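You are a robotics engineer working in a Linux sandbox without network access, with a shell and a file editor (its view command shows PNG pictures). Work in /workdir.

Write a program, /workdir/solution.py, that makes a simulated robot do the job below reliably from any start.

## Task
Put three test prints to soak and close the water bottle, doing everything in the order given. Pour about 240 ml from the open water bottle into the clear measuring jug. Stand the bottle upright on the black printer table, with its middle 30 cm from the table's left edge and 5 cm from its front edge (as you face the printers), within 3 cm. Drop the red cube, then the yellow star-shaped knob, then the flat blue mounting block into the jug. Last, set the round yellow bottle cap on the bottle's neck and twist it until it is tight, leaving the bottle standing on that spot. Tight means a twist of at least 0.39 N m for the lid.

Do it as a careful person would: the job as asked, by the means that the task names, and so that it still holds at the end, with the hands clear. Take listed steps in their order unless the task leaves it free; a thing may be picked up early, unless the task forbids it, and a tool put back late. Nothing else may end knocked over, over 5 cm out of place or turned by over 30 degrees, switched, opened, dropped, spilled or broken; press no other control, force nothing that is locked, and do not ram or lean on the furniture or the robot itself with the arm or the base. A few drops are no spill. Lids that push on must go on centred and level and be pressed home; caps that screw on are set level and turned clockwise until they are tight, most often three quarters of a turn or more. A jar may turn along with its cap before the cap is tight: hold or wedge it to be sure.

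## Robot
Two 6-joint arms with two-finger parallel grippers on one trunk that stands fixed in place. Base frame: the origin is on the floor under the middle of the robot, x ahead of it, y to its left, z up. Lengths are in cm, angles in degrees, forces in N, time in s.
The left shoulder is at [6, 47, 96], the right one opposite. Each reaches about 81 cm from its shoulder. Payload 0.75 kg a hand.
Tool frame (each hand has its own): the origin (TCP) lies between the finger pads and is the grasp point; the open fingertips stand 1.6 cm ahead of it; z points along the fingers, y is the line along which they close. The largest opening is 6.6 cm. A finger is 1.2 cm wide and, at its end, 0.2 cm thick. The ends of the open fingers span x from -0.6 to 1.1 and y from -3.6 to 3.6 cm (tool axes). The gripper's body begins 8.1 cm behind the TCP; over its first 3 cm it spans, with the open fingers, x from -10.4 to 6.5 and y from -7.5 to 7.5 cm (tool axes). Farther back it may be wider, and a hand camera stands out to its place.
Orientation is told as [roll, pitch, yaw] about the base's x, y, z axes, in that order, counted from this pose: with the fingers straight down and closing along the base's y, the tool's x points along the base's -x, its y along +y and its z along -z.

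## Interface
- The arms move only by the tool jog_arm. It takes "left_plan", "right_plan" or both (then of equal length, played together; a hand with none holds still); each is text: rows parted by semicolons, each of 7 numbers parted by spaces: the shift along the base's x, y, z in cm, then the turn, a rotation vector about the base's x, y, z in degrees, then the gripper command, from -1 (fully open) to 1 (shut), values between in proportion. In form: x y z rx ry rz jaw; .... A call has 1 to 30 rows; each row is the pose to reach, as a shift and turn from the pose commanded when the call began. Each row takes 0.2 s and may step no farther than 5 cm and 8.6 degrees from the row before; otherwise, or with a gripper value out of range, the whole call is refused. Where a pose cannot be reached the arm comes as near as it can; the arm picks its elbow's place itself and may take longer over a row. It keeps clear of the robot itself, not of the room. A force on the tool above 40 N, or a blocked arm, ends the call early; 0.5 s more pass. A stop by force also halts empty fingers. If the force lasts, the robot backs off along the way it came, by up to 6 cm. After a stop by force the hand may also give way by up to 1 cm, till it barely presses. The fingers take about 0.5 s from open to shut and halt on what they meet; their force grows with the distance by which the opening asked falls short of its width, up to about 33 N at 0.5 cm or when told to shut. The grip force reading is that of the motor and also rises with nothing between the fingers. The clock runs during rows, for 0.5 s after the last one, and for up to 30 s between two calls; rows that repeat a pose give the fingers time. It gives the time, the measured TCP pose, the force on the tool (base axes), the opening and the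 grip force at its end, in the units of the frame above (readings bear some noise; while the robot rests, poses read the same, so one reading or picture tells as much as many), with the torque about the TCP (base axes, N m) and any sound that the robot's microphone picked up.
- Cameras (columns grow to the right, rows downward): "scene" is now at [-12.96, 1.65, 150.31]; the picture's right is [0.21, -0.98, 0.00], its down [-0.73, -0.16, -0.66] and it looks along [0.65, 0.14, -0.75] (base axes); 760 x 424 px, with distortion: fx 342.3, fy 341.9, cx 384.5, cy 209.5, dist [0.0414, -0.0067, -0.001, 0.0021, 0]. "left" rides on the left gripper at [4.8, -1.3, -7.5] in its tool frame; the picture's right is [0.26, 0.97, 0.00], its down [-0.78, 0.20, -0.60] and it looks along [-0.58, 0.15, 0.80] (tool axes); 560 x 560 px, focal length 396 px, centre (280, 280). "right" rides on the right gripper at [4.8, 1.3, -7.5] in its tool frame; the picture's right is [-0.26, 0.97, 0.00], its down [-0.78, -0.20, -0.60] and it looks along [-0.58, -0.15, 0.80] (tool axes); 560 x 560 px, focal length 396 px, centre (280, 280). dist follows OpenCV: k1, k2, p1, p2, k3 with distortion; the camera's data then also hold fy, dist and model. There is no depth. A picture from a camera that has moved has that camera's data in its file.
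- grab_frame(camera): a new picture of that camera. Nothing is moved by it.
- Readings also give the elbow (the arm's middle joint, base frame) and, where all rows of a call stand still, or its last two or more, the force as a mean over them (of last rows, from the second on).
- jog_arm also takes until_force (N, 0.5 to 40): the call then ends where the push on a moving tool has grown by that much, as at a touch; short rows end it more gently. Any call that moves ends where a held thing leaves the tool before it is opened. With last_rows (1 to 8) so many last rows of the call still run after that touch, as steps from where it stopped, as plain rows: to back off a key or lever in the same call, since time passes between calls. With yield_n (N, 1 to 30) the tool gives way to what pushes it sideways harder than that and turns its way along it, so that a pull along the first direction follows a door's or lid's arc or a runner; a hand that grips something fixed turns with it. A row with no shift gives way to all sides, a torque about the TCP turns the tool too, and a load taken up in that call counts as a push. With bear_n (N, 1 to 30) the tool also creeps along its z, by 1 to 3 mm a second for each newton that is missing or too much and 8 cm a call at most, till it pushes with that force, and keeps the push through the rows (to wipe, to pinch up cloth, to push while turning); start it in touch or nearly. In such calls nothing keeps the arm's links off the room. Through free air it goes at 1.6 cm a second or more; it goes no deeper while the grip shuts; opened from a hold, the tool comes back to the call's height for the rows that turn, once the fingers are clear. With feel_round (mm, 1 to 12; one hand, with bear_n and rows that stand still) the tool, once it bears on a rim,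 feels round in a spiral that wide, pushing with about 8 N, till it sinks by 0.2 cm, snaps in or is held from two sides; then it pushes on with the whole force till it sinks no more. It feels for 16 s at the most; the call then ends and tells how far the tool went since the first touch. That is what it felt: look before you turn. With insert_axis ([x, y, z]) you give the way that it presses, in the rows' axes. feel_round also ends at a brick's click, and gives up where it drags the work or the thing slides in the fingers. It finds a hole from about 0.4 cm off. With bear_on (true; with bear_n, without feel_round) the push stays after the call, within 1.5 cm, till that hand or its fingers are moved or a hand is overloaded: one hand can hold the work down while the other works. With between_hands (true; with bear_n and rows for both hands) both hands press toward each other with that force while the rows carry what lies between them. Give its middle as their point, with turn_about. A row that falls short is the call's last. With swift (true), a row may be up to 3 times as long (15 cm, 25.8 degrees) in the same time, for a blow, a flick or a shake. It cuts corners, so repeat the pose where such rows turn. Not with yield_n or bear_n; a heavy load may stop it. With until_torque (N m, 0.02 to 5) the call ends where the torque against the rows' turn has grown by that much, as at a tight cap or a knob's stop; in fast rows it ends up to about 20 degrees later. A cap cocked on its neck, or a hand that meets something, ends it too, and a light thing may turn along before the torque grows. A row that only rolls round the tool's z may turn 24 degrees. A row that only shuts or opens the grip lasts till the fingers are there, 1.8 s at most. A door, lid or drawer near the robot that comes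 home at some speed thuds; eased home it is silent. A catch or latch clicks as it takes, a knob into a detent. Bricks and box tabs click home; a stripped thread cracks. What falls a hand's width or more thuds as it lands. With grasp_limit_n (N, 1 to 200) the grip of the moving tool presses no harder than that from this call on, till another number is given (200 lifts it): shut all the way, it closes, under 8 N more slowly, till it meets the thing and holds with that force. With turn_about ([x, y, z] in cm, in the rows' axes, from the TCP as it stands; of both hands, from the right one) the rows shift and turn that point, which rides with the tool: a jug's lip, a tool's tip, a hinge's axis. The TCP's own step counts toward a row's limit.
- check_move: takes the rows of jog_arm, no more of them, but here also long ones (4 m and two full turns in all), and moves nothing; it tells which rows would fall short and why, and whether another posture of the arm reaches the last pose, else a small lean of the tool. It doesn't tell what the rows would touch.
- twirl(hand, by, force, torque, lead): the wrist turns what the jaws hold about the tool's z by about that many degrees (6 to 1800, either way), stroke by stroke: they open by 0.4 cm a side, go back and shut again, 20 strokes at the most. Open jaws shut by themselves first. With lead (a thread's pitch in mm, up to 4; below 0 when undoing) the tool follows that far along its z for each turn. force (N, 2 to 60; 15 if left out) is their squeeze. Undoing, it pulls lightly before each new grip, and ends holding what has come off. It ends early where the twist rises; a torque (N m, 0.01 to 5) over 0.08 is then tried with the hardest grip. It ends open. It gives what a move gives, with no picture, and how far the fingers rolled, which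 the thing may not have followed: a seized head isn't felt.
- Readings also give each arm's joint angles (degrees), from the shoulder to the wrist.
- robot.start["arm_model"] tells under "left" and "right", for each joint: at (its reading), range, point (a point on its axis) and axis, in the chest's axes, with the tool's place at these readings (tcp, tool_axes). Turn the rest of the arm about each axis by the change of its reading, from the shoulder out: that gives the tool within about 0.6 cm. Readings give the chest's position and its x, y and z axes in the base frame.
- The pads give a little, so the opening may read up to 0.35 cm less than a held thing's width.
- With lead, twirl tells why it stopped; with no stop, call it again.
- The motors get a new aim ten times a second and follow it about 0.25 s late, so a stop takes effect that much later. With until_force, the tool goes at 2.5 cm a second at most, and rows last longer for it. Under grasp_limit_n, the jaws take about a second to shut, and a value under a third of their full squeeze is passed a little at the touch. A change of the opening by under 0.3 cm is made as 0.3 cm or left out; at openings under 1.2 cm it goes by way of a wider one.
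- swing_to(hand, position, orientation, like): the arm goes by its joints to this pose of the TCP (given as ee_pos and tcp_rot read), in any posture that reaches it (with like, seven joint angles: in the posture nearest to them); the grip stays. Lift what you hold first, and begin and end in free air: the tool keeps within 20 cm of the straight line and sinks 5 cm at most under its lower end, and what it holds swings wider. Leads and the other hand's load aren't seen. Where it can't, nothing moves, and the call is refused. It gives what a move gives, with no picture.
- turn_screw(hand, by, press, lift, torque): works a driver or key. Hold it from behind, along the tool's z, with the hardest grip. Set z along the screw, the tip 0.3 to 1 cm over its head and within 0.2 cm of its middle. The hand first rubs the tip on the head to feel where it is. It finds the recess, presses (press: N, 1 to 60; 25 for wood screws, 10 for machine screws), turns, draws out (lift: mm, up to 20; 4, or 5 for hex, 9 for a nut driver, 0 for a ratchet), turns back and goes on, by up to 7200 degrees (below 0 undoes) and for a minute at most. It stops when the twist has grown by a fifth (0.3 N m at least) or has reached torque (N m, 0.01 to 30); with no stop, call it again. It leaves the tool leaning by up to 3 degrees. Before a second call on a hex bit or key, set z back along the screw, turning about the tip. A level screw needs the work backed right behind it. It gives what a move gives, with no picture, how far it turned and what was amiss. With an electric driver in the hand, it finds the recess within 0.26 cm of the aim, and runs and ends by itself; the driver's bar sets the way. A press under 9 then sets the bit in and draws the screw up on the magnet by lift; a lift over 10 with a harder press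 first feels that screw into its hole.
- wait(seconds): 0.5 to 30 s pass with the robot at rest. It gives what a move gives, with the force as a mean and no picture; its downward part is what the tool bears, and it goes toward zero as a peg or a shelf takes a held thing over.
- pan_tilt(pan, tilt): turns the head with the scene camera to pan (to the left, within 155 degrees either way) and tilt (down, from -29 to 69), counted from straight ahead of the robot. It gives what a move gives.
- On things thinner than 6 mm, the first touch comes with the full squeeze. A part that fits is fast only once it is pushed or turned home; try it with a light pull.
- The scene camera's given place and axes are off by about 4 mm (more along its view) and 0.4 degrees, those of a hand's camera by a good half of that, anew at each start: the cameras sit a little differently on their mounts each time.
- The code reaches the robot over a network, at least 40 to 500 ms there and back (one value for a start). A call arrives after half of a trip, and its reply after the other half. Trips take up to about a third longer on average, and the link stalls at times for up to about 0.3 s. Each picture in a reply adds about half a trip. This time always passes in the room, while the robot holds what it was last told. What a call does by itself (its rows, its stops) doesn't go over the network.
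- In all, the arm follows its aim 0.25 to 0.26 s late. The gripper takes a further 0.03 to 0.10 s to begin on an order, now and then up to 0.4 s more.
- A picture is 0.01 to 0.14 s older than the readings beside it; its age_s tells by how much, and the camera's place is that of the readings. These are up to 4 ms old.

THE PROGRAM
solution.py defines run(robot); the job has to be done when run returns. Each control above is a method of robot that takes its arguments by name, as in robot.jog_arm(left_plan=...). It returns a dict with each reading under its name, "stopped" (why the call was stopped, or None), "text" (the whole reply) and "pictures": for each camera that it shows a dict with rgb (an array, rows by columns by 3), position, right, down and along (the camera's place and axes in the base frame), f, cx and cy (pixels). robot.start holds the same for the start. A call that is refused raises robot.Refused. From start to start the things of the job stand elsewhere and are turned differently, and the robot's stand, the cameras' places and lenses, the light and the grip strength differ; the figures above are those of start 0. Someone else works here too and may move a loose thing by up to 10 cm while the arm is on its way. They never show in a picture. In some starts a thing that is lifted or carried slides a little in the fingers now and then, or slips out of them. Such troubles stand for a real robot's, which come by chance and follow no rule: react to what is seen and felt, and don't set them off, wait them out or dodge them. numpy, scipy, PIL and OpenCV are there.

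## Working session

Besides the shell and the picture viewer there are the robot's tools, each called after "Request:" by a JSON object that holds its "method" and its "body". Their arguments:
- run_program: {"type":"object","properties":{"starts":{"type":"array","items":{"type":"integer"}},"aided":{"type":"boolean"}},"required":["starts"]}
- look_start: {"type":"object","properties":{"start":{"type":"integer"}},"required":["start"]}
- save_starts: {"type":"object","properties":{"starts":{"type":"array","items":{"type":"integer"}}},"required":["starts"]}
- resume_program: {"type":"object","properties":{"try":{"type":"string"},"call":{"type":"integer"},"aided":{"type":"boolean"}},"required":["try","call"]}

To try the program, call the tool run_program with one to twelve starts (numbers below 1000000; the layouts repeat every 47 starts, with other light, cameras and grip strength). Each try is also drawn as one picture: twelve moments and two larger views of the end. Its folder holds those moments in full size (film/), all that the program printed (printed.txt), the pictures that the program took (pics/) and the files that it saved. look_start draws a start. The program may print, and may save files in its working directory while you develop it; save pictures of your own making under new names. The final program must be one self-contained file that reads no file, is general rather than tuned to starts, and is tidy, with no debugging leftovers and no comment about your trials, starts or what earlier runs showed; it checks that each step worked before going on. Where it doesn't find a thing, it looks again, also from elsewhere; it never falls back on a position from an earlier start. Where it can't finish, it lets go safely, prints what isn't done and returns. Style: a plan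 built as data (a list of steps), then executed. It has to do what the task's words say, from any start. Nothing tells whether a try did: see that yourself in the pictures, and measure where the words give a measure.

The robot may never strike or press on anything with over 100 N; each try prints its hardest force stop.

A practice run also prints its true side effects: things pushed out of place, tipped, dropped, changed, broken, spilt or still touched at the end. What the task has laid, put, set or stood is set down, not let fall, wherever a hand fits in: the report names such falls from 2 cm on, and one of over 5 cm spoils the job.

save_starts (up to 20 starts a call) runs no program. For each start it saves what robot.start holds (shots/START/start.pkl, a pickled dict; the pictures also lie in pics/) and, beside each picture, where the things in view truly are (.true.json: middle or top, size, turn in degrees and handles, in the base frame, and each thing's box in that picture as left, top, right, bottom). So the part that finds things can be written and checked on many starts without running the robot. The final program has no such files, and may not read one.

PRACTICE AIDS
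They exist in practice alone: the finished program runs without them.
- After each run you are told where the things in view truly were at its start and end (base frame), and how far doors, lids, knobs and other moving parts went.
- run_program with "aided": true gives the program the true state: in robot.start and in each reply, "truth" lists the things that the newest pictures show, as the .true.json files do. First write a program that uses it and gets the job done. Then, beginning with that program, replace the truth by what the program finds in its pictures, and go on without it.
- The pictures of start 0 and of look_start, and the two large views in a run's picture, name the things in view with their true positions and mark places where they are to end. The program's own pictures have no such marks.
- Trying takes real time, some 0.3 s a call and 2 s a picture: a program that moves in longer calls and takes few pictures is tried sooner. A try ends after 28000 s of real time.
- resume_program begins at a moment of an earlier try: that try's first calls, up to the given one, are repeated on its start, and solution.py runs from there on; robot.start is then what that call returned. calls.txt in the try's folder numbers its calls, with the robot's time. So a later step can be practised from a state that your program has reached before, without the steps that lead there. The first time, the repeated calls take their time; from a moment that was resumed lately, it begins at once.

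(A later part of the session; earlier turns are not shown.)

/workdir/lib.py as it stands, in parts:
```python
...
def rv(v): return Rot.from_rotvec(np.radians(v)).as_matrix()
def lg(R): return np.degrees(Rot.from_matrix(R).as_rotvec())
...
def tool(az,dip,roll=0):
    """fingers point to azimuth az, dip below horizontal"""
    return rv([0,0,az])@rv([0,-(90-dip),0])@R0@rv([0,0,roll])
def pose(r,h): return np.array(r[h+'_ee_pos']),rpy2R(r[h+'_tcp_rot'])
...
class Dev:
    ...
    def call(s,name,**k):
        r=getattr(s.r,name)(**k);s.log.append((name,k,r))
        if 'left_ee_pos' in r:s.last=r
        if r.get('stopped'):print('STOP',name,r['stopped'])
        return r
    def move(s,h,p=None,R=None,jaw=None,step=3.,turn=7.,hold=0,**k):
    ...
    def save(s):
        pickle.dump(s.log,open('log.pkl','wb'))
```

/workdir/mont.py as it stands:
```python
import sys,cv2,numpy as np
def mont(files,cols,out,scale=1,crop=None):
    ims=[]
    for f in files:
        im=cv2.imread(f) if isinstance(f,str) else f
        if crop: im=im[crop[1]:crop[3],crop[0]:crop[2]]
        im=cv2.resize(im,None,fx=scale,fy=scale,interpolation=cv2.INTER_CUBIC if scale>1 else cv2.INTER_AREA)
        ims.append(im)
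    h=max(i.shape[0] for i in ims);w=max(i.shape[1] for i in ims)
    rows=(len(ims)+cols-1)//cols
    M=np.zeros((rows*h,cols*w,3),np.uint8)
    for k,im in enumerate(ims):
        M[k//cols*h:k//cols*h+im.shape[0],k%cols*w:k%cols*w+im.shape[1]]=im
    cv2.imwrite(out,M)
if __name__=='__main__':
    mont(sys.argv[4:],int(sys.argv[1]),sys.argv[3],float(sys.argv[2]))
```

View /workdir/runs/005_start0/film.png

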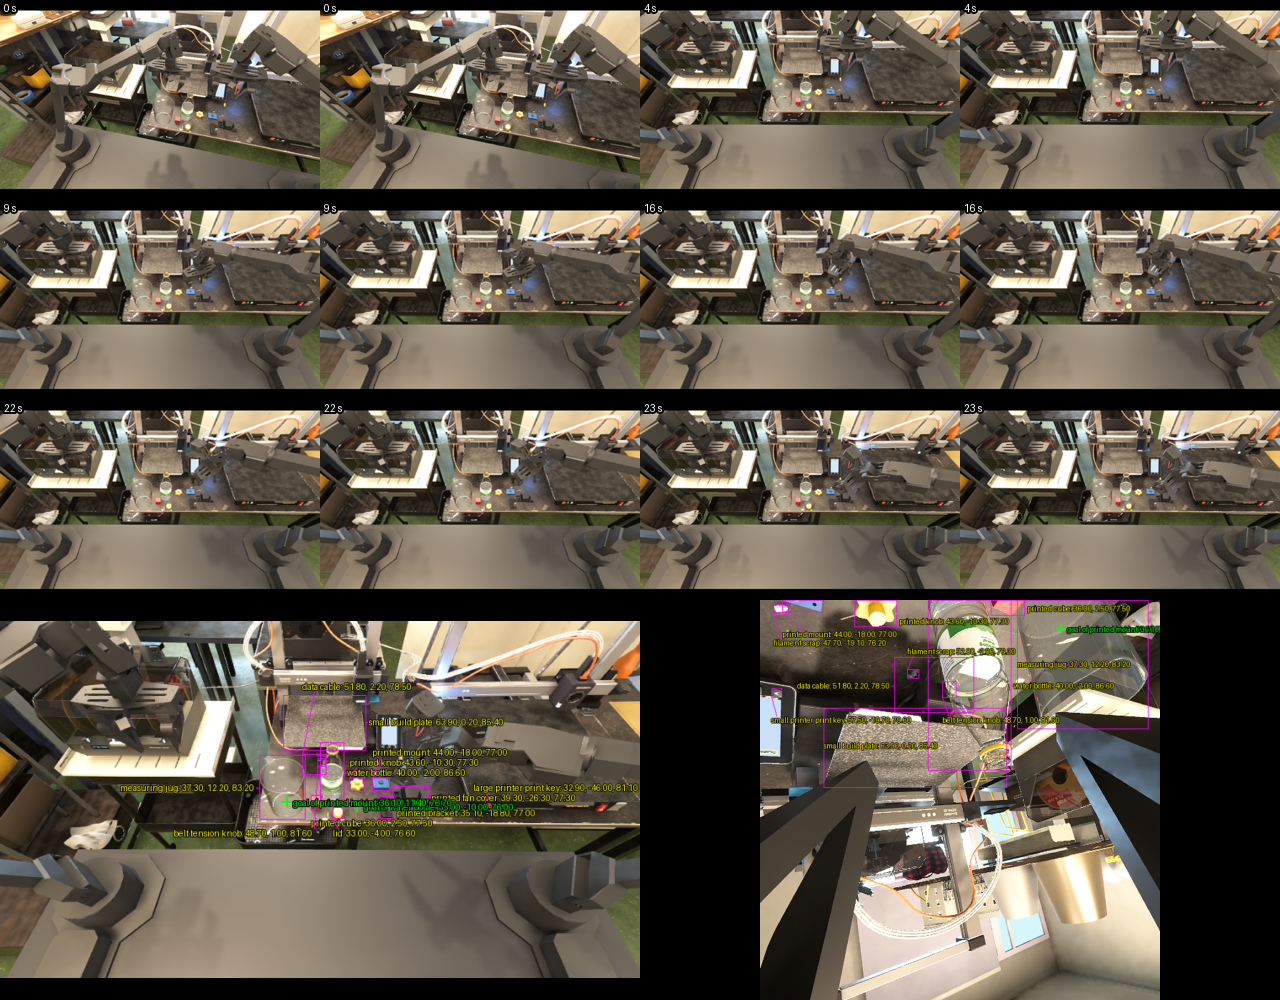

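View /workdir/v/b.png

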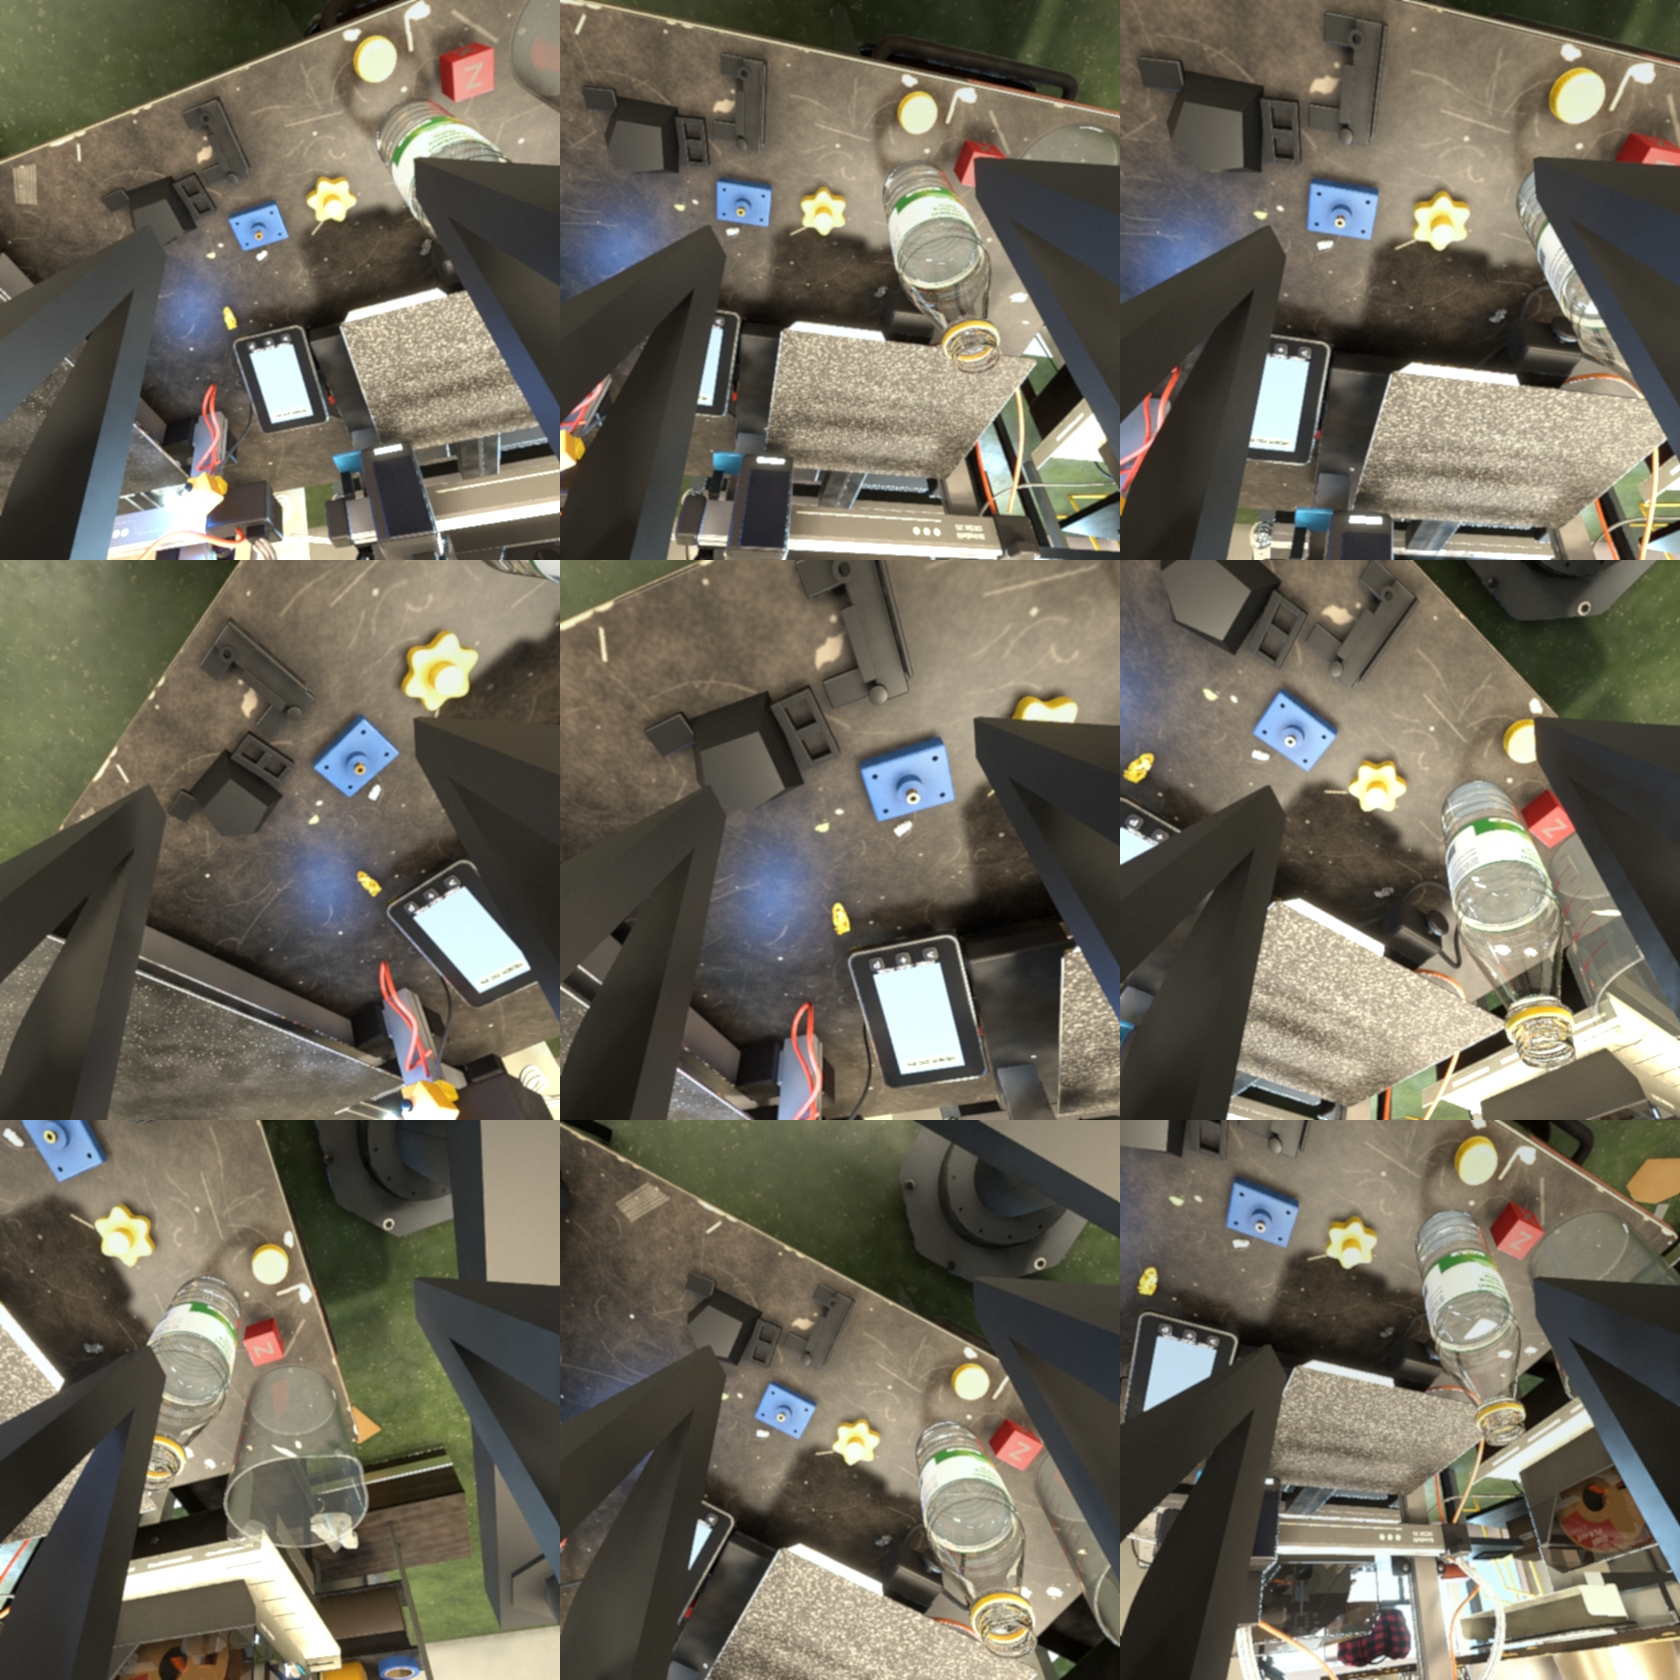

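```bash
cd /workdir; cat > solution.py <<'E'
import sys,os
sys.path.insert(0,'/workdir')
from lib import *
def run(robot):
    D=Dev(robot)
    D.call('pan_tilt',pan=0,tilt=50)
    D.move('left',[25,32,112]); D.move('right',[25,-30,112])
    D.call('grab_frame',camera='scene')
    rng=np.random.default_rng(1)
    for h,sg in(('right',1),('left',-1)):
        P=[([30,-12,106],0,90,0),([30,-12,106],40,90,0),([34,-16,103],-30,90,0),([38,-20,104],70,90,0),([30,-6,104],90,90,0),([32,-16,104],45,110,0),([32,-16,104],45,70,0),([28,-16,104],45,50,0),
           ([32,-8,104],50,30,0),([32,-8,104],50,30,80),([32,-8,104],50,30,170),([32,-8,104],30,20,175),([34,0,104],55,30,175),([30,-12,104],50,50,175),([30,-12,104],50,80,175),([36,-14,106],50,90,175),([36,-14,106],50,90,90),([30,-12,106],0,90,0)]
        for p,az,dip,roll in P:
            if sg<0: p=[p[0],8-p[1],p[2]]
            r=D.move(h,p,tool(az*sg,dip,roll*sg),hold=1)
            print(h,p,az,dip,roll,r[h+'_ee_pos'],np.round(lg(pose(r,h)[1]@tool(az*sg,dip,roll*sg).T),1),r[h+'_joint angles'],file=open('o.txt','a'))
            D.call('grab_frame',camera=h)
        D.move(h,[25,-30*sg,112])
    D.save()
E
```

```text
(no output)
```

Request:
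{"method": "run_program", "body": {"starts": [0,1], "aided": true}}

```text
start 0: the program ran to its end; ended at 93 s after 78 calls; force stops 0; side effects: none; picture: runs/006_start0/film.png
truly, at the start (base frame, cm): water bottle middle [40.0, -2.0, 86.6], turned -90.0 degrees; measuring jug middle [37.3, 12.2, 83.2], turned 34.0 degrees; printer table top [40.0, 3.0, 76.0], turned -90.0 degrees; printed cube middle [36.0, 2.5, 77.5], turned -90.0 degrees; printed knob middle [43.6, -10.3, 77.3], turned -49.0 degrees; printed mount middle [44.0, -18.0, 77.0], turned -90.0 degrees; lid middle [33.0, -4.0, 76.6], turned -90.0 degrees; belt tension knob middle [48.7, 1.0, 81.6], turned to 150.0 degrees (shut 0.0, open 180.0); printed bracket middle [35.1, -18.8, 77.0], turned 2.0 degrees; data cable middle [51.8, 2.2, 78.5]; blue mount brass insert middle [44.0, -18.0, 78.3], slid to -0.0 (shut 0.0, open 0.6); printed fan cover middle [39.3, -26.3, 77.3], turned -85.0 degrees; filament scrap middle [52.8, -2.0, 76.3], turned -20.0 degrees; filament scrap middle [47.7, -19.1, 76.2], turned -70.0 degrees
truly, at the end (base frame, cm): water bottle middle [40.0, -2.0, 86.6], turned -90.0 degrees; measuring jug middle [37.3, 12.2, 83.2], turned 34.0 degrees; printer table top [40.0, 3.0, 76.0], turned -90.0 degrees; printed cube middle [36.0, 2.5, 77.5], turned -90.0 degrees; printed knob middle [43.6, -10.3, 77.3], turned -49.0 degrees; printed mount middle [44.0, -18.0, 77.0], turned -90.0 degrees; large printer print key middle [32.9, -46.0, 81.1], slid to -0.0 (shut 0.0, open 0.2); printed fan cover middle [39.3, -26.3, 77.3], turned -85.0 degrees; printed bracket middle [35.1, -18.8, 77.0], turned 2.0 degrees; blue mount brass insert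 middle [44.0, -18.0, 78.3], slid to -0.0 (shut 0.0, open 0.6); filament scrap middle [47.7, -19.1, 76.2], turned -70.0 degrees; lid middle [33.0, -4.0, 76.6], turned -90.0 degrees
truly, parts that move: belt tension knob turns from 0 (shut) to 180 (open) degrees: 150 at the start, 150 to 150 on the way, 150 at the end; blue mount brass insert slides from 0 (shut) to 6 (open) mm: -0 at the start, -0 to -0 on the way, -0 at the end; large printer print key slides from 0 (shut) to 2 (open) mm: -0 at the start, -0 to -0 on the way, -0 at the end; small printer print key slides from 0 (shut) to 2 (open) mm: -0 at the start, -0 to -0 on the way, -0 at the end; small printer heat key slides from 0 (shut) to 2 (open) mm: -0 at the start, -0 to -0 on the way, -0 at the end; small printer park key slides from 0 (shut) to 2 (open) mm: -0 at the start, -0 to -0 on the way, -0 at the end; small printer head slides from -220 (shut) to 0 (open) mm: -0 at the start, -0 to -0 on the way, -0 at the end; camera light button slides from 0 (shut) to 2 (open) mm: -0 at the start, -0 to -0 on the way, -0 at the end

start 1: the program ran to its end; ended at 120 s after 78 calls; force stops 0; side effects: none; picture: runs/006_start1/film.png
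truly, at the start (base frame, cm): water bottle middle [42.6, -1.2, 86.6], turned 82.0 degrees; measuring jug middle [37.9, 13.1, 83.2], turned -151.0 degrees; printer table top [40.0, 3.0, 76.0], turned -90.0 degrees; printed cube middle [33.5, 1.5, 77.5], turned 159.0 degrees; printed knob middle [42.8, -10.5, 77.3], turned 17.0 degrees; printed mount middle [44.0, -18.0, 77.0], turned -90.0 degrees; lid middle [33.0, -4.0, 76.6], turned -90.0 degrees; printed bracket middle [35.1, -18.8, 77.0], turned 2.0 degrees; belt tension knob middle [48.7, 1.0, 81.6], turned to 150.0 degrees (shut 0.0, open 180.0); blue mount brass insert middle [44.0, -18.0, 78.3], slid to -0.0 (shut 0.0, open 0.6); printed fan cover middle [39.3, -26.3, 77.3], turned -85.0 degrees; data cable middle [51.8, 2.2, 78.5]; filament scrap middle [47.7, -19.1, 76.2], turned -70.0 degrees; filament scrap middle [52.8, -1.9, 76.3], turned -20.0 degrees
truly, at the end (base frame, cm): water bottle middle [42.6, -1.2, 86.6], turned 82.0 degrees; measuring jug middle [37.9, 13.1, 83.2], turned -151.0 degrees; printer table top [40.0, 3.0, 76.0], turned -90.0 degrees; printed cube middle [33.5, 1.5, 77.5], turned 159.0 degrees; printed knob middle [42.8, -10.5, 77.3], turned 17.0 degrees; printed mount middle [44.0, -18.0, 77.0], turned -90.0 degrees; printed fan cover middle [39.3, -26.3, 77.3], turned -85.0 degrees; printed bracket middle [35.1, -18.8, 77.0], turned 2.0 degrees; blue mount brass insert middle [44.0, -18.0, 78.3], slid to -0.0 (shut 0.0, open 0.6); filament scrap middle [47.7, -19.1, 76.2], turned -70.0 degrees; lid middle [33.0, -4.0, 76.6], turned -90.0 degrees
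truly, parts that move: belt tension knob turns from 0 (shut) to 180 (open) degrees: 150 at the start, 150 to 150 on the way, 150 at the end; blue mount brass insert slides from 0 (shut) to 6 (open) mm: -0 at the start, -0 to -0 on the way, -0 at the end; large printer print key slides from 0 (shut) to 2 (open) mm: -0 at the start, -0 to -0 on the way, -0 at the end; small printer print key slides from 0 (shut) to 2 (open) mm: -0 at the start, -0 to -0 on the way, -0 at the end; small printer heat key slides from 0 (shut) to 2 (open) mm: -0 at the start, -0 to -0 on the way, -0 at the end; small printer park key slides from 0 (shut) to 2 (open) mm: -0 at the start, -0 to -0 on the way, -0 at the end; small printer head slides from -220 (shut) to 0 (open) mm: -0 at the start, -0 to -0 on the way, -0 at the end; small printer bed slides from 0 (shut) to 190 (open) mm: 0 at the start, 0 to 0 on the way, 0 at the end
STOP jog_arm stopped in row 14 (left hand): the arm was blocked; the commanded pose is now the measured one
STOP jog_arm stopped in row 2 (left hand): the arm was blocked; the commanded pose is now the measured one
```

```bash
cd /workdir; cat runs/006_start1/o.txt | cut -c1-130; python3 -c "
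from mont import *
import glob
f=sorted(glob.glob('runs/006_start0/pics/*right.png'))[1:]
mont([f[i] for i in (7,8,9,10,11,12,13,14,15)],3,'v/b.png',.8)"
```

```text
right [30, -12, 106] 0 90 0 [29.83, -12.43, 106.23] [ 0.1 -0.1 -0.1] [55.5, 11.9, 0.0, 74.1, 0.0, 93.9, 55.5]
right [30, -12, 106] 40 90 0 [29.8, -12.14, 106.3] [ 0.4  0.5 -0. ] [55.4, 12.4, 0.0, 73.3, 0.7, 94.2, 15.4]
right [34, -16, 103] -30 90 0 [34.02, -15.91, 102.2] [-1.2  0.5  0.4] [48.2, 12.6, 0.0, 81.0, -0.4, 87.7, 77.7]
right [38, -20, 104] 70 90 0 [37.82, -20.11, 103.57] [-0.2  2.1 -0.2] [39.7, 12.4, 0.0, 78.4, 1.2, 90.9, -30.2]
right [30, -6, 104] 90 90 0 [29.94, -6.27, 104.21] [-0.1  1.3 -0.2] [59.1, 24.1, 0.0, 59.7, 1.0, 97.0, -30.6]
right [32, -16, 104] 45 110 0 [32.02, -15.78, 103.18] [-0.3  1.4  0. ] [49.1, 24.5, 0.0, 63.7, 2.3, 113.0, 4.4]
right [32, -16, 104] 45 70 0 [32.06, -16.13, 103.3] [-0.7  1.7  0.2] [50.3, -2.9, 0.0, 100.6, -1.1, 64.1, 5.5]
right [28, -16, 104] 45 50 0 [28.06, -16.04, 103.59] [-0.8  1.2  0.4] [58.7, -17.5, 0.0, 121.4, -12.8, 39.0, 20.7]
right [32, -8, 104] 50 30 0 [31.77, -8.33, 104.13] [-0.   0.4  0.8] [59.4, -7.5, 0.0, 121.7, -48.7, 9.6, 52.8]
right [32, -8, 104] 50 30 80 [31.83, -8.28, 104.32] [ 0.2 -0.3 -0.3] [60.2, -7.5, 0.0, 121.7, -57.5, 10.7, 142.1]
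right [32, -8, 104] 50 30 170 [31.8, -8.38, 104.11] [-31.4 -35.9  27.3] [60.3, -7.4, 0.0, 121.3, -52.7, 11.8, 172.4]
right [32, -8, 104] 30 20 175 [31.91, -8.38, 104.28] [-49.2 -28.   43.4] [60.3, -7.4, 0.0, 121.1, -53.0, 12.1, 172.6]
right [34, 0, 104] 55 30 175 [33.9, -0.47, 104.21] [-27.1 -36.5  50.6] [52.5, 9.6, 0.0, 95.0, 34.6, 32.9, 76.1]
right [30, -12, 104] 50 50 175 [30.22, -11.88, 103.58] [-17.2 -17.8  63.5] [47.2, -3.1, 0.0, 103.9, 21.9, 54.9, 92.2]
right [30, -12, 104] 50 80 175 [30.09, -12.39, 104.6] [ 5.4  8.  67. ] [47.6, 13.2, 0.0, 76.9, 16.2, 92.3, 106.4]
right [36, -14, 106] 50 90 175 [35.97, -14.16, 106.45] [12.9 17.  64.4] [41.2, 28.4, 0.0, 50.7, 15.9, 114.4, 105.9]
right [36, -14, 106] 50 90 90 [36.06, -14.28, 106.39] [-8.3 18.4 22.2] [45.8, 35.6, 0.0, 38.5, 4.4, 125.6, 65.3]
right [30, -12, 106] 0 90 0 [30.22, -11.95, 104.81] [-19.5  10.6  22.1] [57.9, 29.9, 0.0, 51.8, -6.3, 119.5, 33.4]
left [30, 20, 106] 0 90 0 [29.64, 20.45, 106.54] [-0.1  0.1  0. ] [48.2, -0.8, 0.0, 89.9, 0.2, 90.8, 48.2]
left [30, 20, 106] 40 90 0 [29.77, 20.27, 106.45] [-0.5  0.4  0.1] [48.0, -0.4, 0.0, 89.6, 0.7, 90.7, 8.1]
left [34, 24, 103] -30 90 0 [33.83, 24.09, 103.76] [-0.4 -0.7 -0.3] [39.5, -0.2, 0.0, 94.5, 0.0, 84.9, 69.2]
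left [38, 28, 104] 70 90 0 [37.75, 28.27, 104.43] [-0.7  1.2  0.3] [29.9, 2.3, 0.0, 90.3, 1.2, 88.2, -39.9]
left [30, 14, 104] 90 90 0 [29.72, 14.37, 104.43] [-0.3  1.3 -0.1] [53.3, 8.9, 0.0, 81.7, 1.2, 89.9, -36.8]
left [32, 24, 104] 45 110 0 [32.03, 24.12, 104.7] [-1.2  0.3  0.1] [41.4, 10.5, 0.0, 81.2, -0.2, 107.8, -3.7]
left [32, 24, 104] 45 70 0 [31.99, 24.04, 103.83] [ 0.4  2.  -0.5] [39.8, -13.7, 0.0, 110.9, 3.1, 64.7, -6.4]
left [28, 24, 104] 45 50 0 [28.03, 24.12, 104.08] [ 0.2  1.6 -0.6] [45.6, -30.9, 0.0, 130.7, 1.3, 41.5, -0.4]
left [32, 16, 104] 50 30 0 [31.83, 16.33, 104.81] [-0.5  0.5 -0.8] [48.9, -20.5, 0.0, 132.8, 14.4, 7.9, -14.7]
left [32, 16, 104] 50 30 80 [31.9, 16.22, 104.68] [-0.6 -0.5  0.3] [50.0, -20.3, 0.0, 133.4, -1.7, 6.1, 81.8]
left [32, 16, 104] 50 30 170 [31.8, 16.46, 104.28] [ 9.1 -8.7 -6.6] [50.3, -20.2, 0.0, 132.9, -6.6, 8.5, 162.5]
left [32, 16, 104] 30 20 175 [32.0, 16.42, 104.5] [ 26.1  -8.3 -29.7] [50.6, -20.2, 0.0, 133.1, -15.7, 7.5, 163.9]
left [34, 8, 104] 55 30 175 [33.91, 8.34, 103.96] [ 2.6 -3.4 -2.1] [54.0, -5.4, 0.0, 119.9, 5.4, 5.7, 164.3]
left [30, 20, 104] 50 50 175 [30.21, 19.67, 103.75] [0.3 0.3 0.3] [47.8, -21.4, 0.0, 124.9, 2.1, 36.9, 171.8]
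left [30, 20, 104] 50 80 175 [29.9, 20.12, 104.24] [-0.  -0.4  0. ] [48.3, -6.5, 0.0, 101.5, 0.0, 74.8, 173.3]
left [36, 22, 106] 50 90 175 [35.81, 22.02, 106.16] [-0.2 -0.1  0.5] [39.9, 5.6, 0.0, 82.8, 0.0, 91.5, 165.4]
left [36, 22, 106] 50 90 90 [35.86, 22.01, 106.16] [-0.4  0.9  0.6] [39.5, 6.1, 0.0, 82.0, 0.9, 92.3, 80.1]
left [30, 20, 106] 0 90 0 [30.28, 19.81, 105.37] [1.2 2.3 0.7] [47.7, 2.6, 0.0, 88.2, 0.9, 91.7, 48.4]
```

View /workdir/v/b.png

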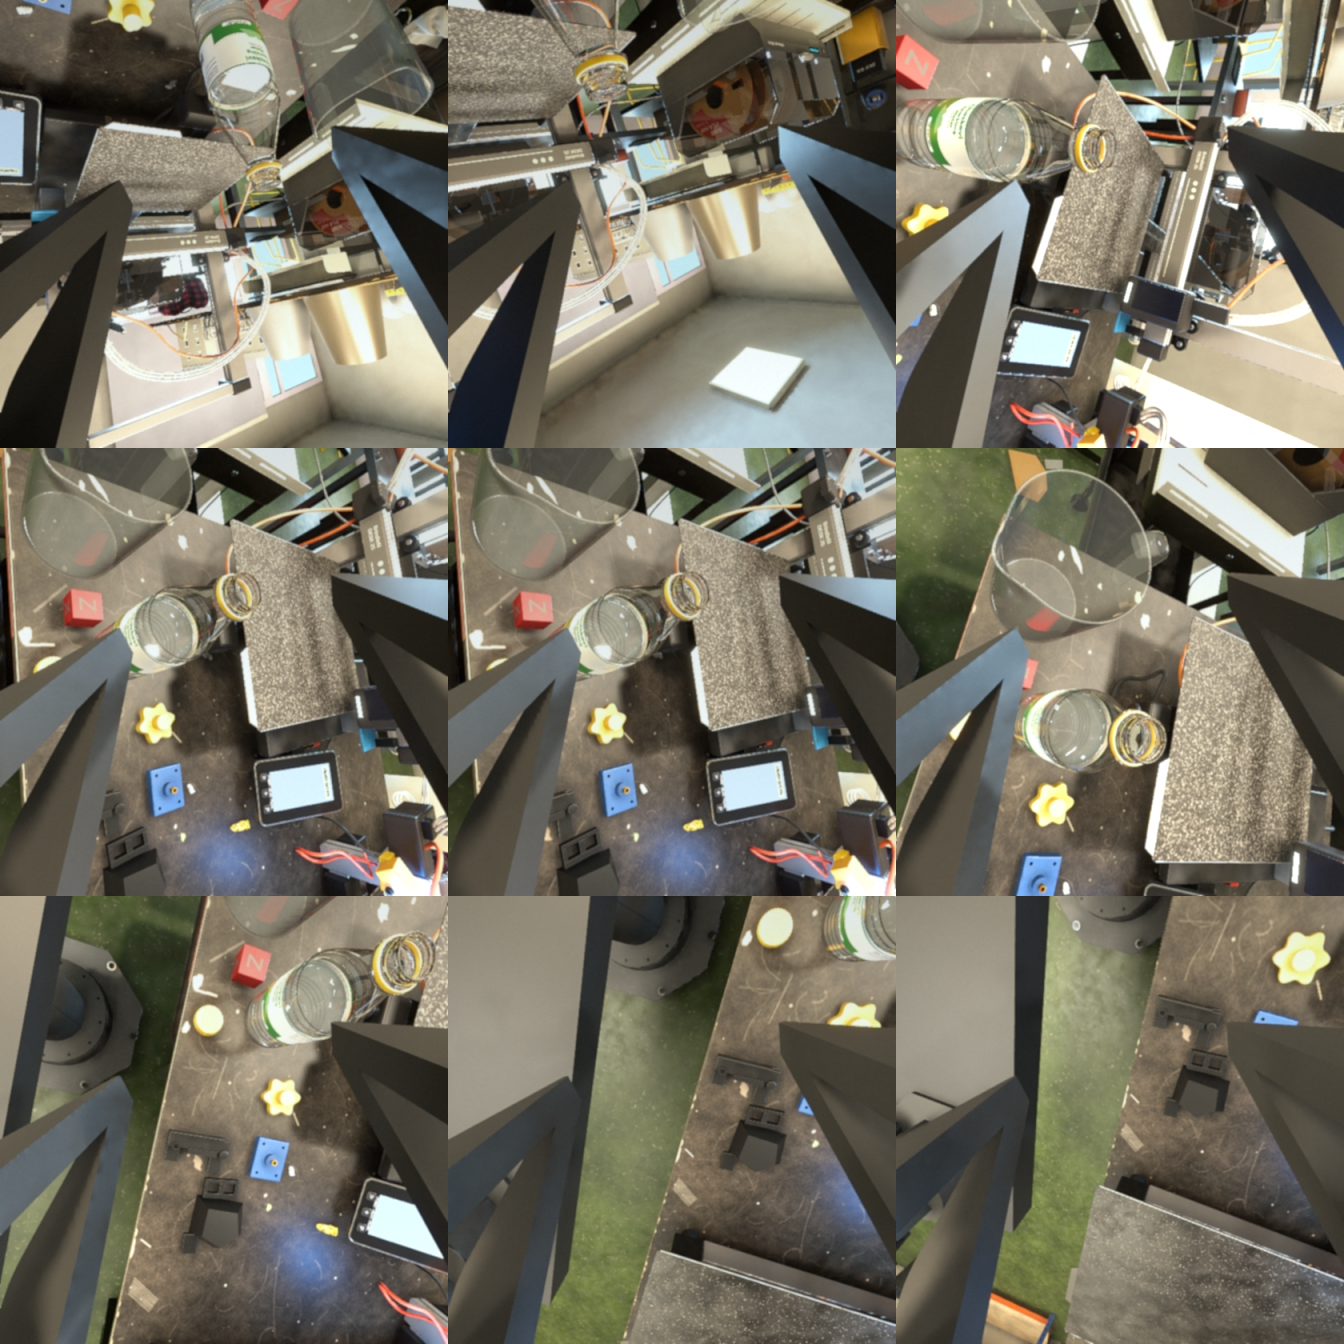

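```bash
cd /workdir; cat > ba.py <<'E'
import sys,pickle,numpy as np,cv2,time
from lib import *
import scipy.sparse as sp, scipy.sparse.linalg as spl
def frames(run):
    log=pickle.load(open(run+'/log.pkl','rb'));F=[];last=None
    for n,k,r in log:
        if 'left_ee_pos' in r:last=r
        for c,p in r['pictures'].items():
            F.append(dict(cam=c,p=p,rd=last,truth=r.get('truth')))
    return log[0][2],F
def fmask(cam):
    m=np.full((560,560),255,np.uint8)
    a=np.array([[0,290],[150,218],[172,255],[115,560],[0,560]]);b=np.array([[408,150],[560,150],[560,450],[408,200]])
    for q in(a,b):
        if cam=='left':q=np.c_[560-q[:,0],q[:,1]]
        cv2.fillPoly(m,[q.astype(np.int32)],0)
    return cv2.erode(m,np.ones((9,9)))
sift=cv2.SIFT_create(3000,contrastThreshold=.02,enable_precise_upscale=True)
def feats(f):
    p=f['p'];g=cv2.cvtColor(p['rgb'],cv2.COLOR_RGB2GRAY)
    k,d=sift.detectAndCompute(g,fmask(f['cam']) if f['cam']!='scene' else None)
    uv=np.array([x.pt for x in k])+.5
    K=np.array([[p['f'],0,p['cx']],[0,p.get('fy',p['f']),p['cy']],[0,0,1]])
    f['xy']=cv2.undistortPoints(uv[:,None],K,np.array(p.get('dist',np.zeros(5))))[:,0]
    f['d']=np.sqrt(d/d.sum(1,keepdims=True)).astype(np.float32);f['uv']=uv
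    f['R']=Rot.from_matrix(np.array([p['right'],p['down'],p['along']]).T).as_matrix();f['t']=p['position'].copy()
    f['R0']=f['R'].copy();f['t0']=f['t'].copy()
def match(a,b):
    S=a['d']@b['d'].T
    j=S.argmax(1);i=np.arange(len(j));s1=S[i,j];back=S.argmax(0)[j]==i
    S[i,j]=0;s2=S.max(1)
    ok=back&((1-s1)<.7*(1-s2))
    i,j=i[ok],j[ok]
    if len(i)<20:return None
    E,m=cv2.findEssentialMat(a['xy'][i],b['xy'][j],np.eye(3),cv2.USAC_MAGSAC,.999,1.2/396)
    if m is None or m.sum()<20:return None
    m=m[:,0]>0
    return i[m],j[m]
def tracks(F):
    par={}
    def find(x):
        while par.setdefault(x,x)!=x:
            par[x]=par[par[x]];x=par[x]
        return x
    for a in range(len(F)):
        for b in range(a):
            m=match(F[a],F[b])
            if m:
                for i,j in zip(*m):par[find((a,i))]=find((b,j))
    T={}
    for x in list(par):T.setdefault(find(x),[]).append(x)
    return [t for t in T.values() if len({a for a,_ in t})==len(t)]
def hat(v):
    z=np.zeros(len(v));return np.stack([z,-v[:,2],v[:,1],v[:,2],z,-v[:,0],-v[:,1],v[:,0],z],1).reshape(-1,3,3)
def tri(F,ci,pi,xy,n):
    R=np.array([f['R'] for f in F]);t=np.array([f['t'] for f in F])
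    d=np.einsum('nij,nj->ni',R[ci],np.c_[xy,np.ones(len(xy))]);d/=np.linalg.norm(d,axis=1)[:,None]
    M=np.eye(3)-d[:,:,None]*d[:,None,:]
    A=np.zeros((n,3,3));b=np.zeros((n,3));np.add.at(A,pi,M+1e-4*np.eye(3));np.add.at(b,pi,np.einsum('nij,nj->ni',M,t[ci])+1e-4*(t[ci]+50*d))
    return np.linalg.solve(A,b[...,None])[...,0]
def solve(F,T,anch=None):
    ci=np.array([a for t in T for a,_ in t]);pi=np.array([k for k,t in enumerate(T) for _ in t]);xy=np.array([F[a]['xy'][i] for t in T for a,i in t])
    n=len(T);m=len(F)
    for it,sc in enumerate([30,30,15,15,8,8,4,4,2,2,1,1,1,.7,.7,.7,.7,.7,.7,.7]):
        if it<9:X=tri(F,ci,pi,xy,n)
        R=np.array([f['R'] for f in F]);t=np.array([f['t'] for f in F])
        v=X[pi]-t[ci];c=np.einsum('nji,nj->ni',R[ci],v);z=np.maximum(c[:,2],3)
        r=(c[:,:2]/z[:,None]-xy)*396;e=np.linalg.norm(r,axis=1);w=1/(1+(e/sc)**2)*(c[:,2]>3)/(sc**2)
        Jc=np.zeros((len(z),2,3));Jc[:,0,0]=Jc[:,1,1]=396/z;Jc[:,:,2]=-396*c[:,:2]/z[:,None]**2
        JX=np.einsum('nij,nkj->nik',Jc,R[ci]);JC=np.concatenate([-JX,JX@hat(v)],2)
        V=np.zeros((n,3,3))+1e-3*np.eye(3);np.add.at(V,pi,w[:,None,None]*JX.transpose(0,2,1)@JX);gx=np.zeros((n,3));np.add.at(gx,pi,w[:,None]*np.einsum('nij,ni->nj',JX,r))
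        U=np.zeros((m,6,6));np.add.at(U,ci,w[:,None,None]*JC.transpose(0,2,1)@JC);gc=np.zeros((m,6));np.add.at(gc,ci,w[:,None]*np.einsum('nij,ni->nj',JC,r))
        for k,f in enumerate(F):
            s=np.r_[[1.]*3,[np.radians(4)]*3] if f['cam']!='scene' else np.r_[[.3]*3,[np.radians(.3)]*3]
            U[k]+=np.diag(1/s**2);gc[k]+=np.r_[f['t']-f['t0'],np.radians(lg(f['R']@f['R0'].T))]/s**2
        W=w[:,None,None]*JC.transpose(0,2,1)@JX
        Wm=sp.coo_matrix((W.ravel(),((ci[:,None,None]*6+np.arange(6)[:,None]+0*np.arange(3)).ravel(),(pi[:,None,None]*3+np.arange(3)+0*np.arange(6)[:,None]).ravel())),shape=(6*m,3*n)).tocsr()
        Vi=sp.bsr_matrix((np.linalg.inv(V),np.arange(n),np.arange(n+1))).tocsr()
        S=sp.block_diag(U).toarray()-(Wm@Vi@Wm.T).toarray()
        dc=-np.linalg.solve(S,gc.ravel()-Wm@(Vi@gx.ravel()));X=X-(Vi@(gx.ravel()+Wm.T@dc)).reshape(n,3)
        for f,d in zip(F,dc.reshape(m,6)):f['t']=f['t']+d[:3];f['R']=rv(np.degrees(d[3:]))@f['R']
    for k,f in enumerate(F):f['n']=int(((ci==k)&(e<1.5)).sum())
    bad=np.zeros(n);np.maximum.at(bad,pi,e);cnt=np.bincount(pi)
    print('median err',np.median(e),'pts',n)
    return X,bad,cnt
if __name__=='__main__':
    run=sys.argv[1];st,F=frames(run);t0=time.time()
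    for f in F:feats(f)
    print(time.time()-t0);T=tracks(F);print(time.time()-t0);X,bad,cnt=solve(F,T);print(time.time()-t0)
    for f in F:f.pop('d')
    pickle.dump((st,F,X,bad,cnt,T),open(run+'/ba.pkl','wb'))
E
python3 ba.py runs/006_start0; python3 ba.py runs/006_start1
cat > an.py <<'E'
import sys,pickle
from lib import *
st,F,X,bad,cnt,T=pickle.load(open(sys.argv[1]+'/ba.pkl','rb'))
g=(bad<1)&(cnt>=3)&(X[:,0]>30)&(X[:,0]<50)&(X[:,1]>-30)&(X[:,1]<20)&(abs(X[:,2]-76)<2)
P=X[g];w=np.ones(len(P))
for i in range(20):
    A=np.c_[P[:,0]-40,P[:,1],np.ones(len(P))];c=np.linalg.lstsq(A*w[:,None],P[:,2]*w,rcond=None)[0];r=A@c-P[:,2];w=1/(1+(r/.15)**2)
print('plane',len(P),np.degrees(c[:2]),c[2],np.median(abs(r)))
for f in F:
    h=f['cam']
    if h=='scene':print(h,f['n'],np.round(f['t']-f['t0'],2),np.round(lg(f['R']@f['R0'].T),2));continue
    p,R=pose(f['rd'],h);dR=f['R']@f['R0'].T
    pt=f['t']+dR@(p-f['t0'])
    print(h[0],'%4d'%f['n'],'tcp',np.round(pt-p,2),'rot',np.round(lg(dR),1),'tool',np.round(R.T@lg(dR),1),np.round(np.array(f['rd'][h+'_joint angles'])[[0,1,3,4,5,6]]).astype(int))
E
python3 an.py runs/006_start0
```

```text
2.9294593334198
26.90328311920166
median err 0.1699762958537747 pts 8111
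28.371808528900146
2.900578022003174
25.07025671005249
median err 0.1903919897416285 pts 7758
26.320924520492554
plane 551 [0.02605362 0.01821634] 75.97212635643749 0.0739857114878788
scene 331 [ 0.28 -0.34 -0.05] [-0.08 -0.26  0.18]
r  929 tcp [-0.12 -0.01 -0.17] rot [ 0.7 -1.6 -4.4] tool [-0.7 -1.5  4.4] [ 60  10  60   0 110  60]
l  348 tcp [-0.1  -0.18  0.31] rot [-1.4  1.8 -1.2] tool [1.4 1.8 1.2] [ 61  23  48   0 110  61]
scene 369 [0.15 0.03 0.19] [-0.17 -0.25  0.15]
r 1373 tcp [-0.08 -0.04 -0.18] rot [ 0.6 -1.6 -4.1] tool [-0.6 -1.6  4.1] [55 12 74  0 94 55]
r 1386 tcp [-0.06 -0.01 -0.18] rot [ 0.7 -1.7 -4.1] tool [ 0.6 -1.7  4.1] [55 12 74  1 94 15]
r  762 tcp [-0.13 -0.09 -0.15] rot [ 0.2 -1.8 -3.9] tool [-1.1 -1.3  4. ] [48 12 82  0 87 77]
r  819 tcp [ 0.04 -0.04 -0.21] rot [ 0.1 -1.8 -4. ] tool [ 1.6 -0.9  4. ] [ 40  12  79   1  91 -31]
r  455 tcp [-0.1   0.11 -0.15] rot [ 0.8 -1.5 -4.2] tool [ 1.5 -0.9  4.2] [ 59  24  60   1  97 -30]
r 1302 tcp [-0.07 -0.07 -0.38] rot [-0.6 -2.9 -3.7] tool [ 1.  -1.7  4.3] [ 49  24  64   2 113   4]
r  872 tcp [-0.04  0.03  0.01] rot [ 1.5 -0.7 -3.7] tool [ 0.6 -1.6  3.6] [ 50  -3 100  -1  64   5]
r  488 tcp [-0.21  0.15  0.26] rot [ 2.7  0.6 -2.5] tool [-0.2 -1.6  3.4] [ 58 -18 122 -12  39  20]
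r  554 tcp [-0.76  0.25  0.2 ] rot [ 3.   2.3 -0.4] tool [-1.5 -0.9  3.3] [ 60  -8 122 -50  10  55]
r  781 tcp [-0.92  0.24  0.04] rot [ 2.7  2.4 -0.2] tool [-0.8  1.5  3.2] [ 60  -7 122 -60  10 145]
r 1852 tcp [-0.94  0.25  0.06] rot [ 2.8  2.3 -0.3] tool [0.1 1.7 3.3] [ 60  -7 121 -54  12 171]
r 1828 tcp [-0.94  0.22  0.04] rot [ 2.7  2.3 -0.2] tool [0.1 1.7 3.1] [ 60  -7 121 -53  12 171]
r 1373 tcp [-0.32 -0.08 -0.01] rot [ 0.9  1.7 -3.1] tool [-1.  -0.7  3.4] [53 10 95 35 33 76]
r  827 tcp [-0.22 -0.1  -0.11] rot [ 0.5  0.6 -3.8] tool [-1.3 -0.6  3.6] [ 48  -3 104  21  55  93]
r  612 tcp [-0.25 -0.06 -0.29] rot [-0.8 -0.9 -4.3] tool [-1.4 -0.7  4.2] [ 48  13  77  16  92 106]
r  536 tcp [-0.29 -0.02 -0.37] rot [-1.4 -1.4 -4.3] tool [-1.4 -0.6  4.5] [ 41  28  51  16 114 106]
r  727 tcp [-0.2  -0.09 -0.32] rot [-0.9 -2.6 -4.1] tool [-0.7 -1.5  4.6] [ 46  35  39   3 125  62]
r 1605 tcp [-0.12 -0.04 -0.25] rot [ 0.3 -3.3 -3.6] tool [ 0.2 -1.9  4.5] [ 58  29  53  -7 119  30]
l  465 tcp [-0.23 -0.28  0.23] rot [-1.9  1.6 -0.5] tool [1.9 1.6 0.5] [48 -1 90  0 91 48]
l  485 tcp [-0.25 -0.3   0.23] rot [-2.   1.7 -0.5] tool [2.6 0.  0.5] [48  0 90  1 91  8]
l  371 tcp [-0.17 -0.4   0.16] rot [-1.9  1.4 -0.4] tool [1.  2.1 0.3] [40  0 94  0 85 69]
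l  263 tcp [-0.2  -0.35  0.16] rot [-2.4  1.2 -0.4] tool [ 1.9 -1.8  0.5] [ 30   2  90   1  88 -40]
l  256 tcp [-0.2  -0.16  0.23] rot [-1.9  1.9 -0.5] tool [ 1.9 -1.9  0.6] [ 53   9  81   1  90 -37]
l  560 tcp [-0.15 -0.33  0.19] rot [-2.4  1.8 -0.4] tool [ 2.7 -0.4  1.3] [ 42  10  81   0 108  -4]
l  286 tcp [-0.19 -0.26  0.2 ] rot [-1.9  1.2 -0.2] tool [ 2.1 -0.5 -0.5] [ 40 -14 111   3  64  -6]
l  158 tcp [-0.15 -0.12  0.2 ] rot [-1.5  1.1  0.1] tool [ 1.4 -0.3 -1.2] [ 46 -31 131   1  42   0]
l  271 tcp [0.19 0.2  0.02] rot [-1.2  0.7  0.8] tool [-0.  -0.5 -1.5] [ 49 -20 133  13   8 -14]
l  241 tcp [0.15 0.13 0.04] rot [-1.1  0.8  1.1] tool [ 0.2 -0.3 -1.7] [ 50 -20 134  -6   6  86]
l 1127 tcp [0.21 0.21 0.14] rot [-0.8  1.   0.9] tool [ 0.1 -0.  -1.5] [ 50 -20 133  -6   8 176]
l 1123 tcp [0.23 0.22 0.15] rot [-0.9  1.   0.9] tool [ 0.1 -0.  -1.6] [ 50 -20 133  -6   8 176]
l  268 tcp [0.3  0.04 0.54] rot [-1.5  0.7  0.6] tool [-0.1  1.3 -1.2] [ 44  -1 108  44  36 114]
l  145 tcp [ 0.09 -0.27  0.42] rot [-1.8  0.7  0.1] tool [-1.   1.6 -0.6] [ 36 -13 114  27  60 132]
l   78 tcp [-0.36 -0.81 -0.39] rot [-1.7  1.   0. ] tool [-1.5  1.2  0.2] [ 39   3  92  16  91 149]
l   44 tcp [-0.01 -0.29 -0.77] rot [-2.1  1.3  0.3] tool [-2.   1.5  0.4] [ 33  16  70  13 110 148]
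l  160 tcp [-0.16 -0.4  -0.07] rot [-1.9  1.9 -0.5] tool [0.9 2.2 1.3] [ 45  19  68 -12 112  69]
l  370 tcp [-0.29 -0.22 -0.04] rot [-1.5  2.3 -0.4] tool [2.  1.6 0.9] [ 58   7  84 -18 100  42]
```

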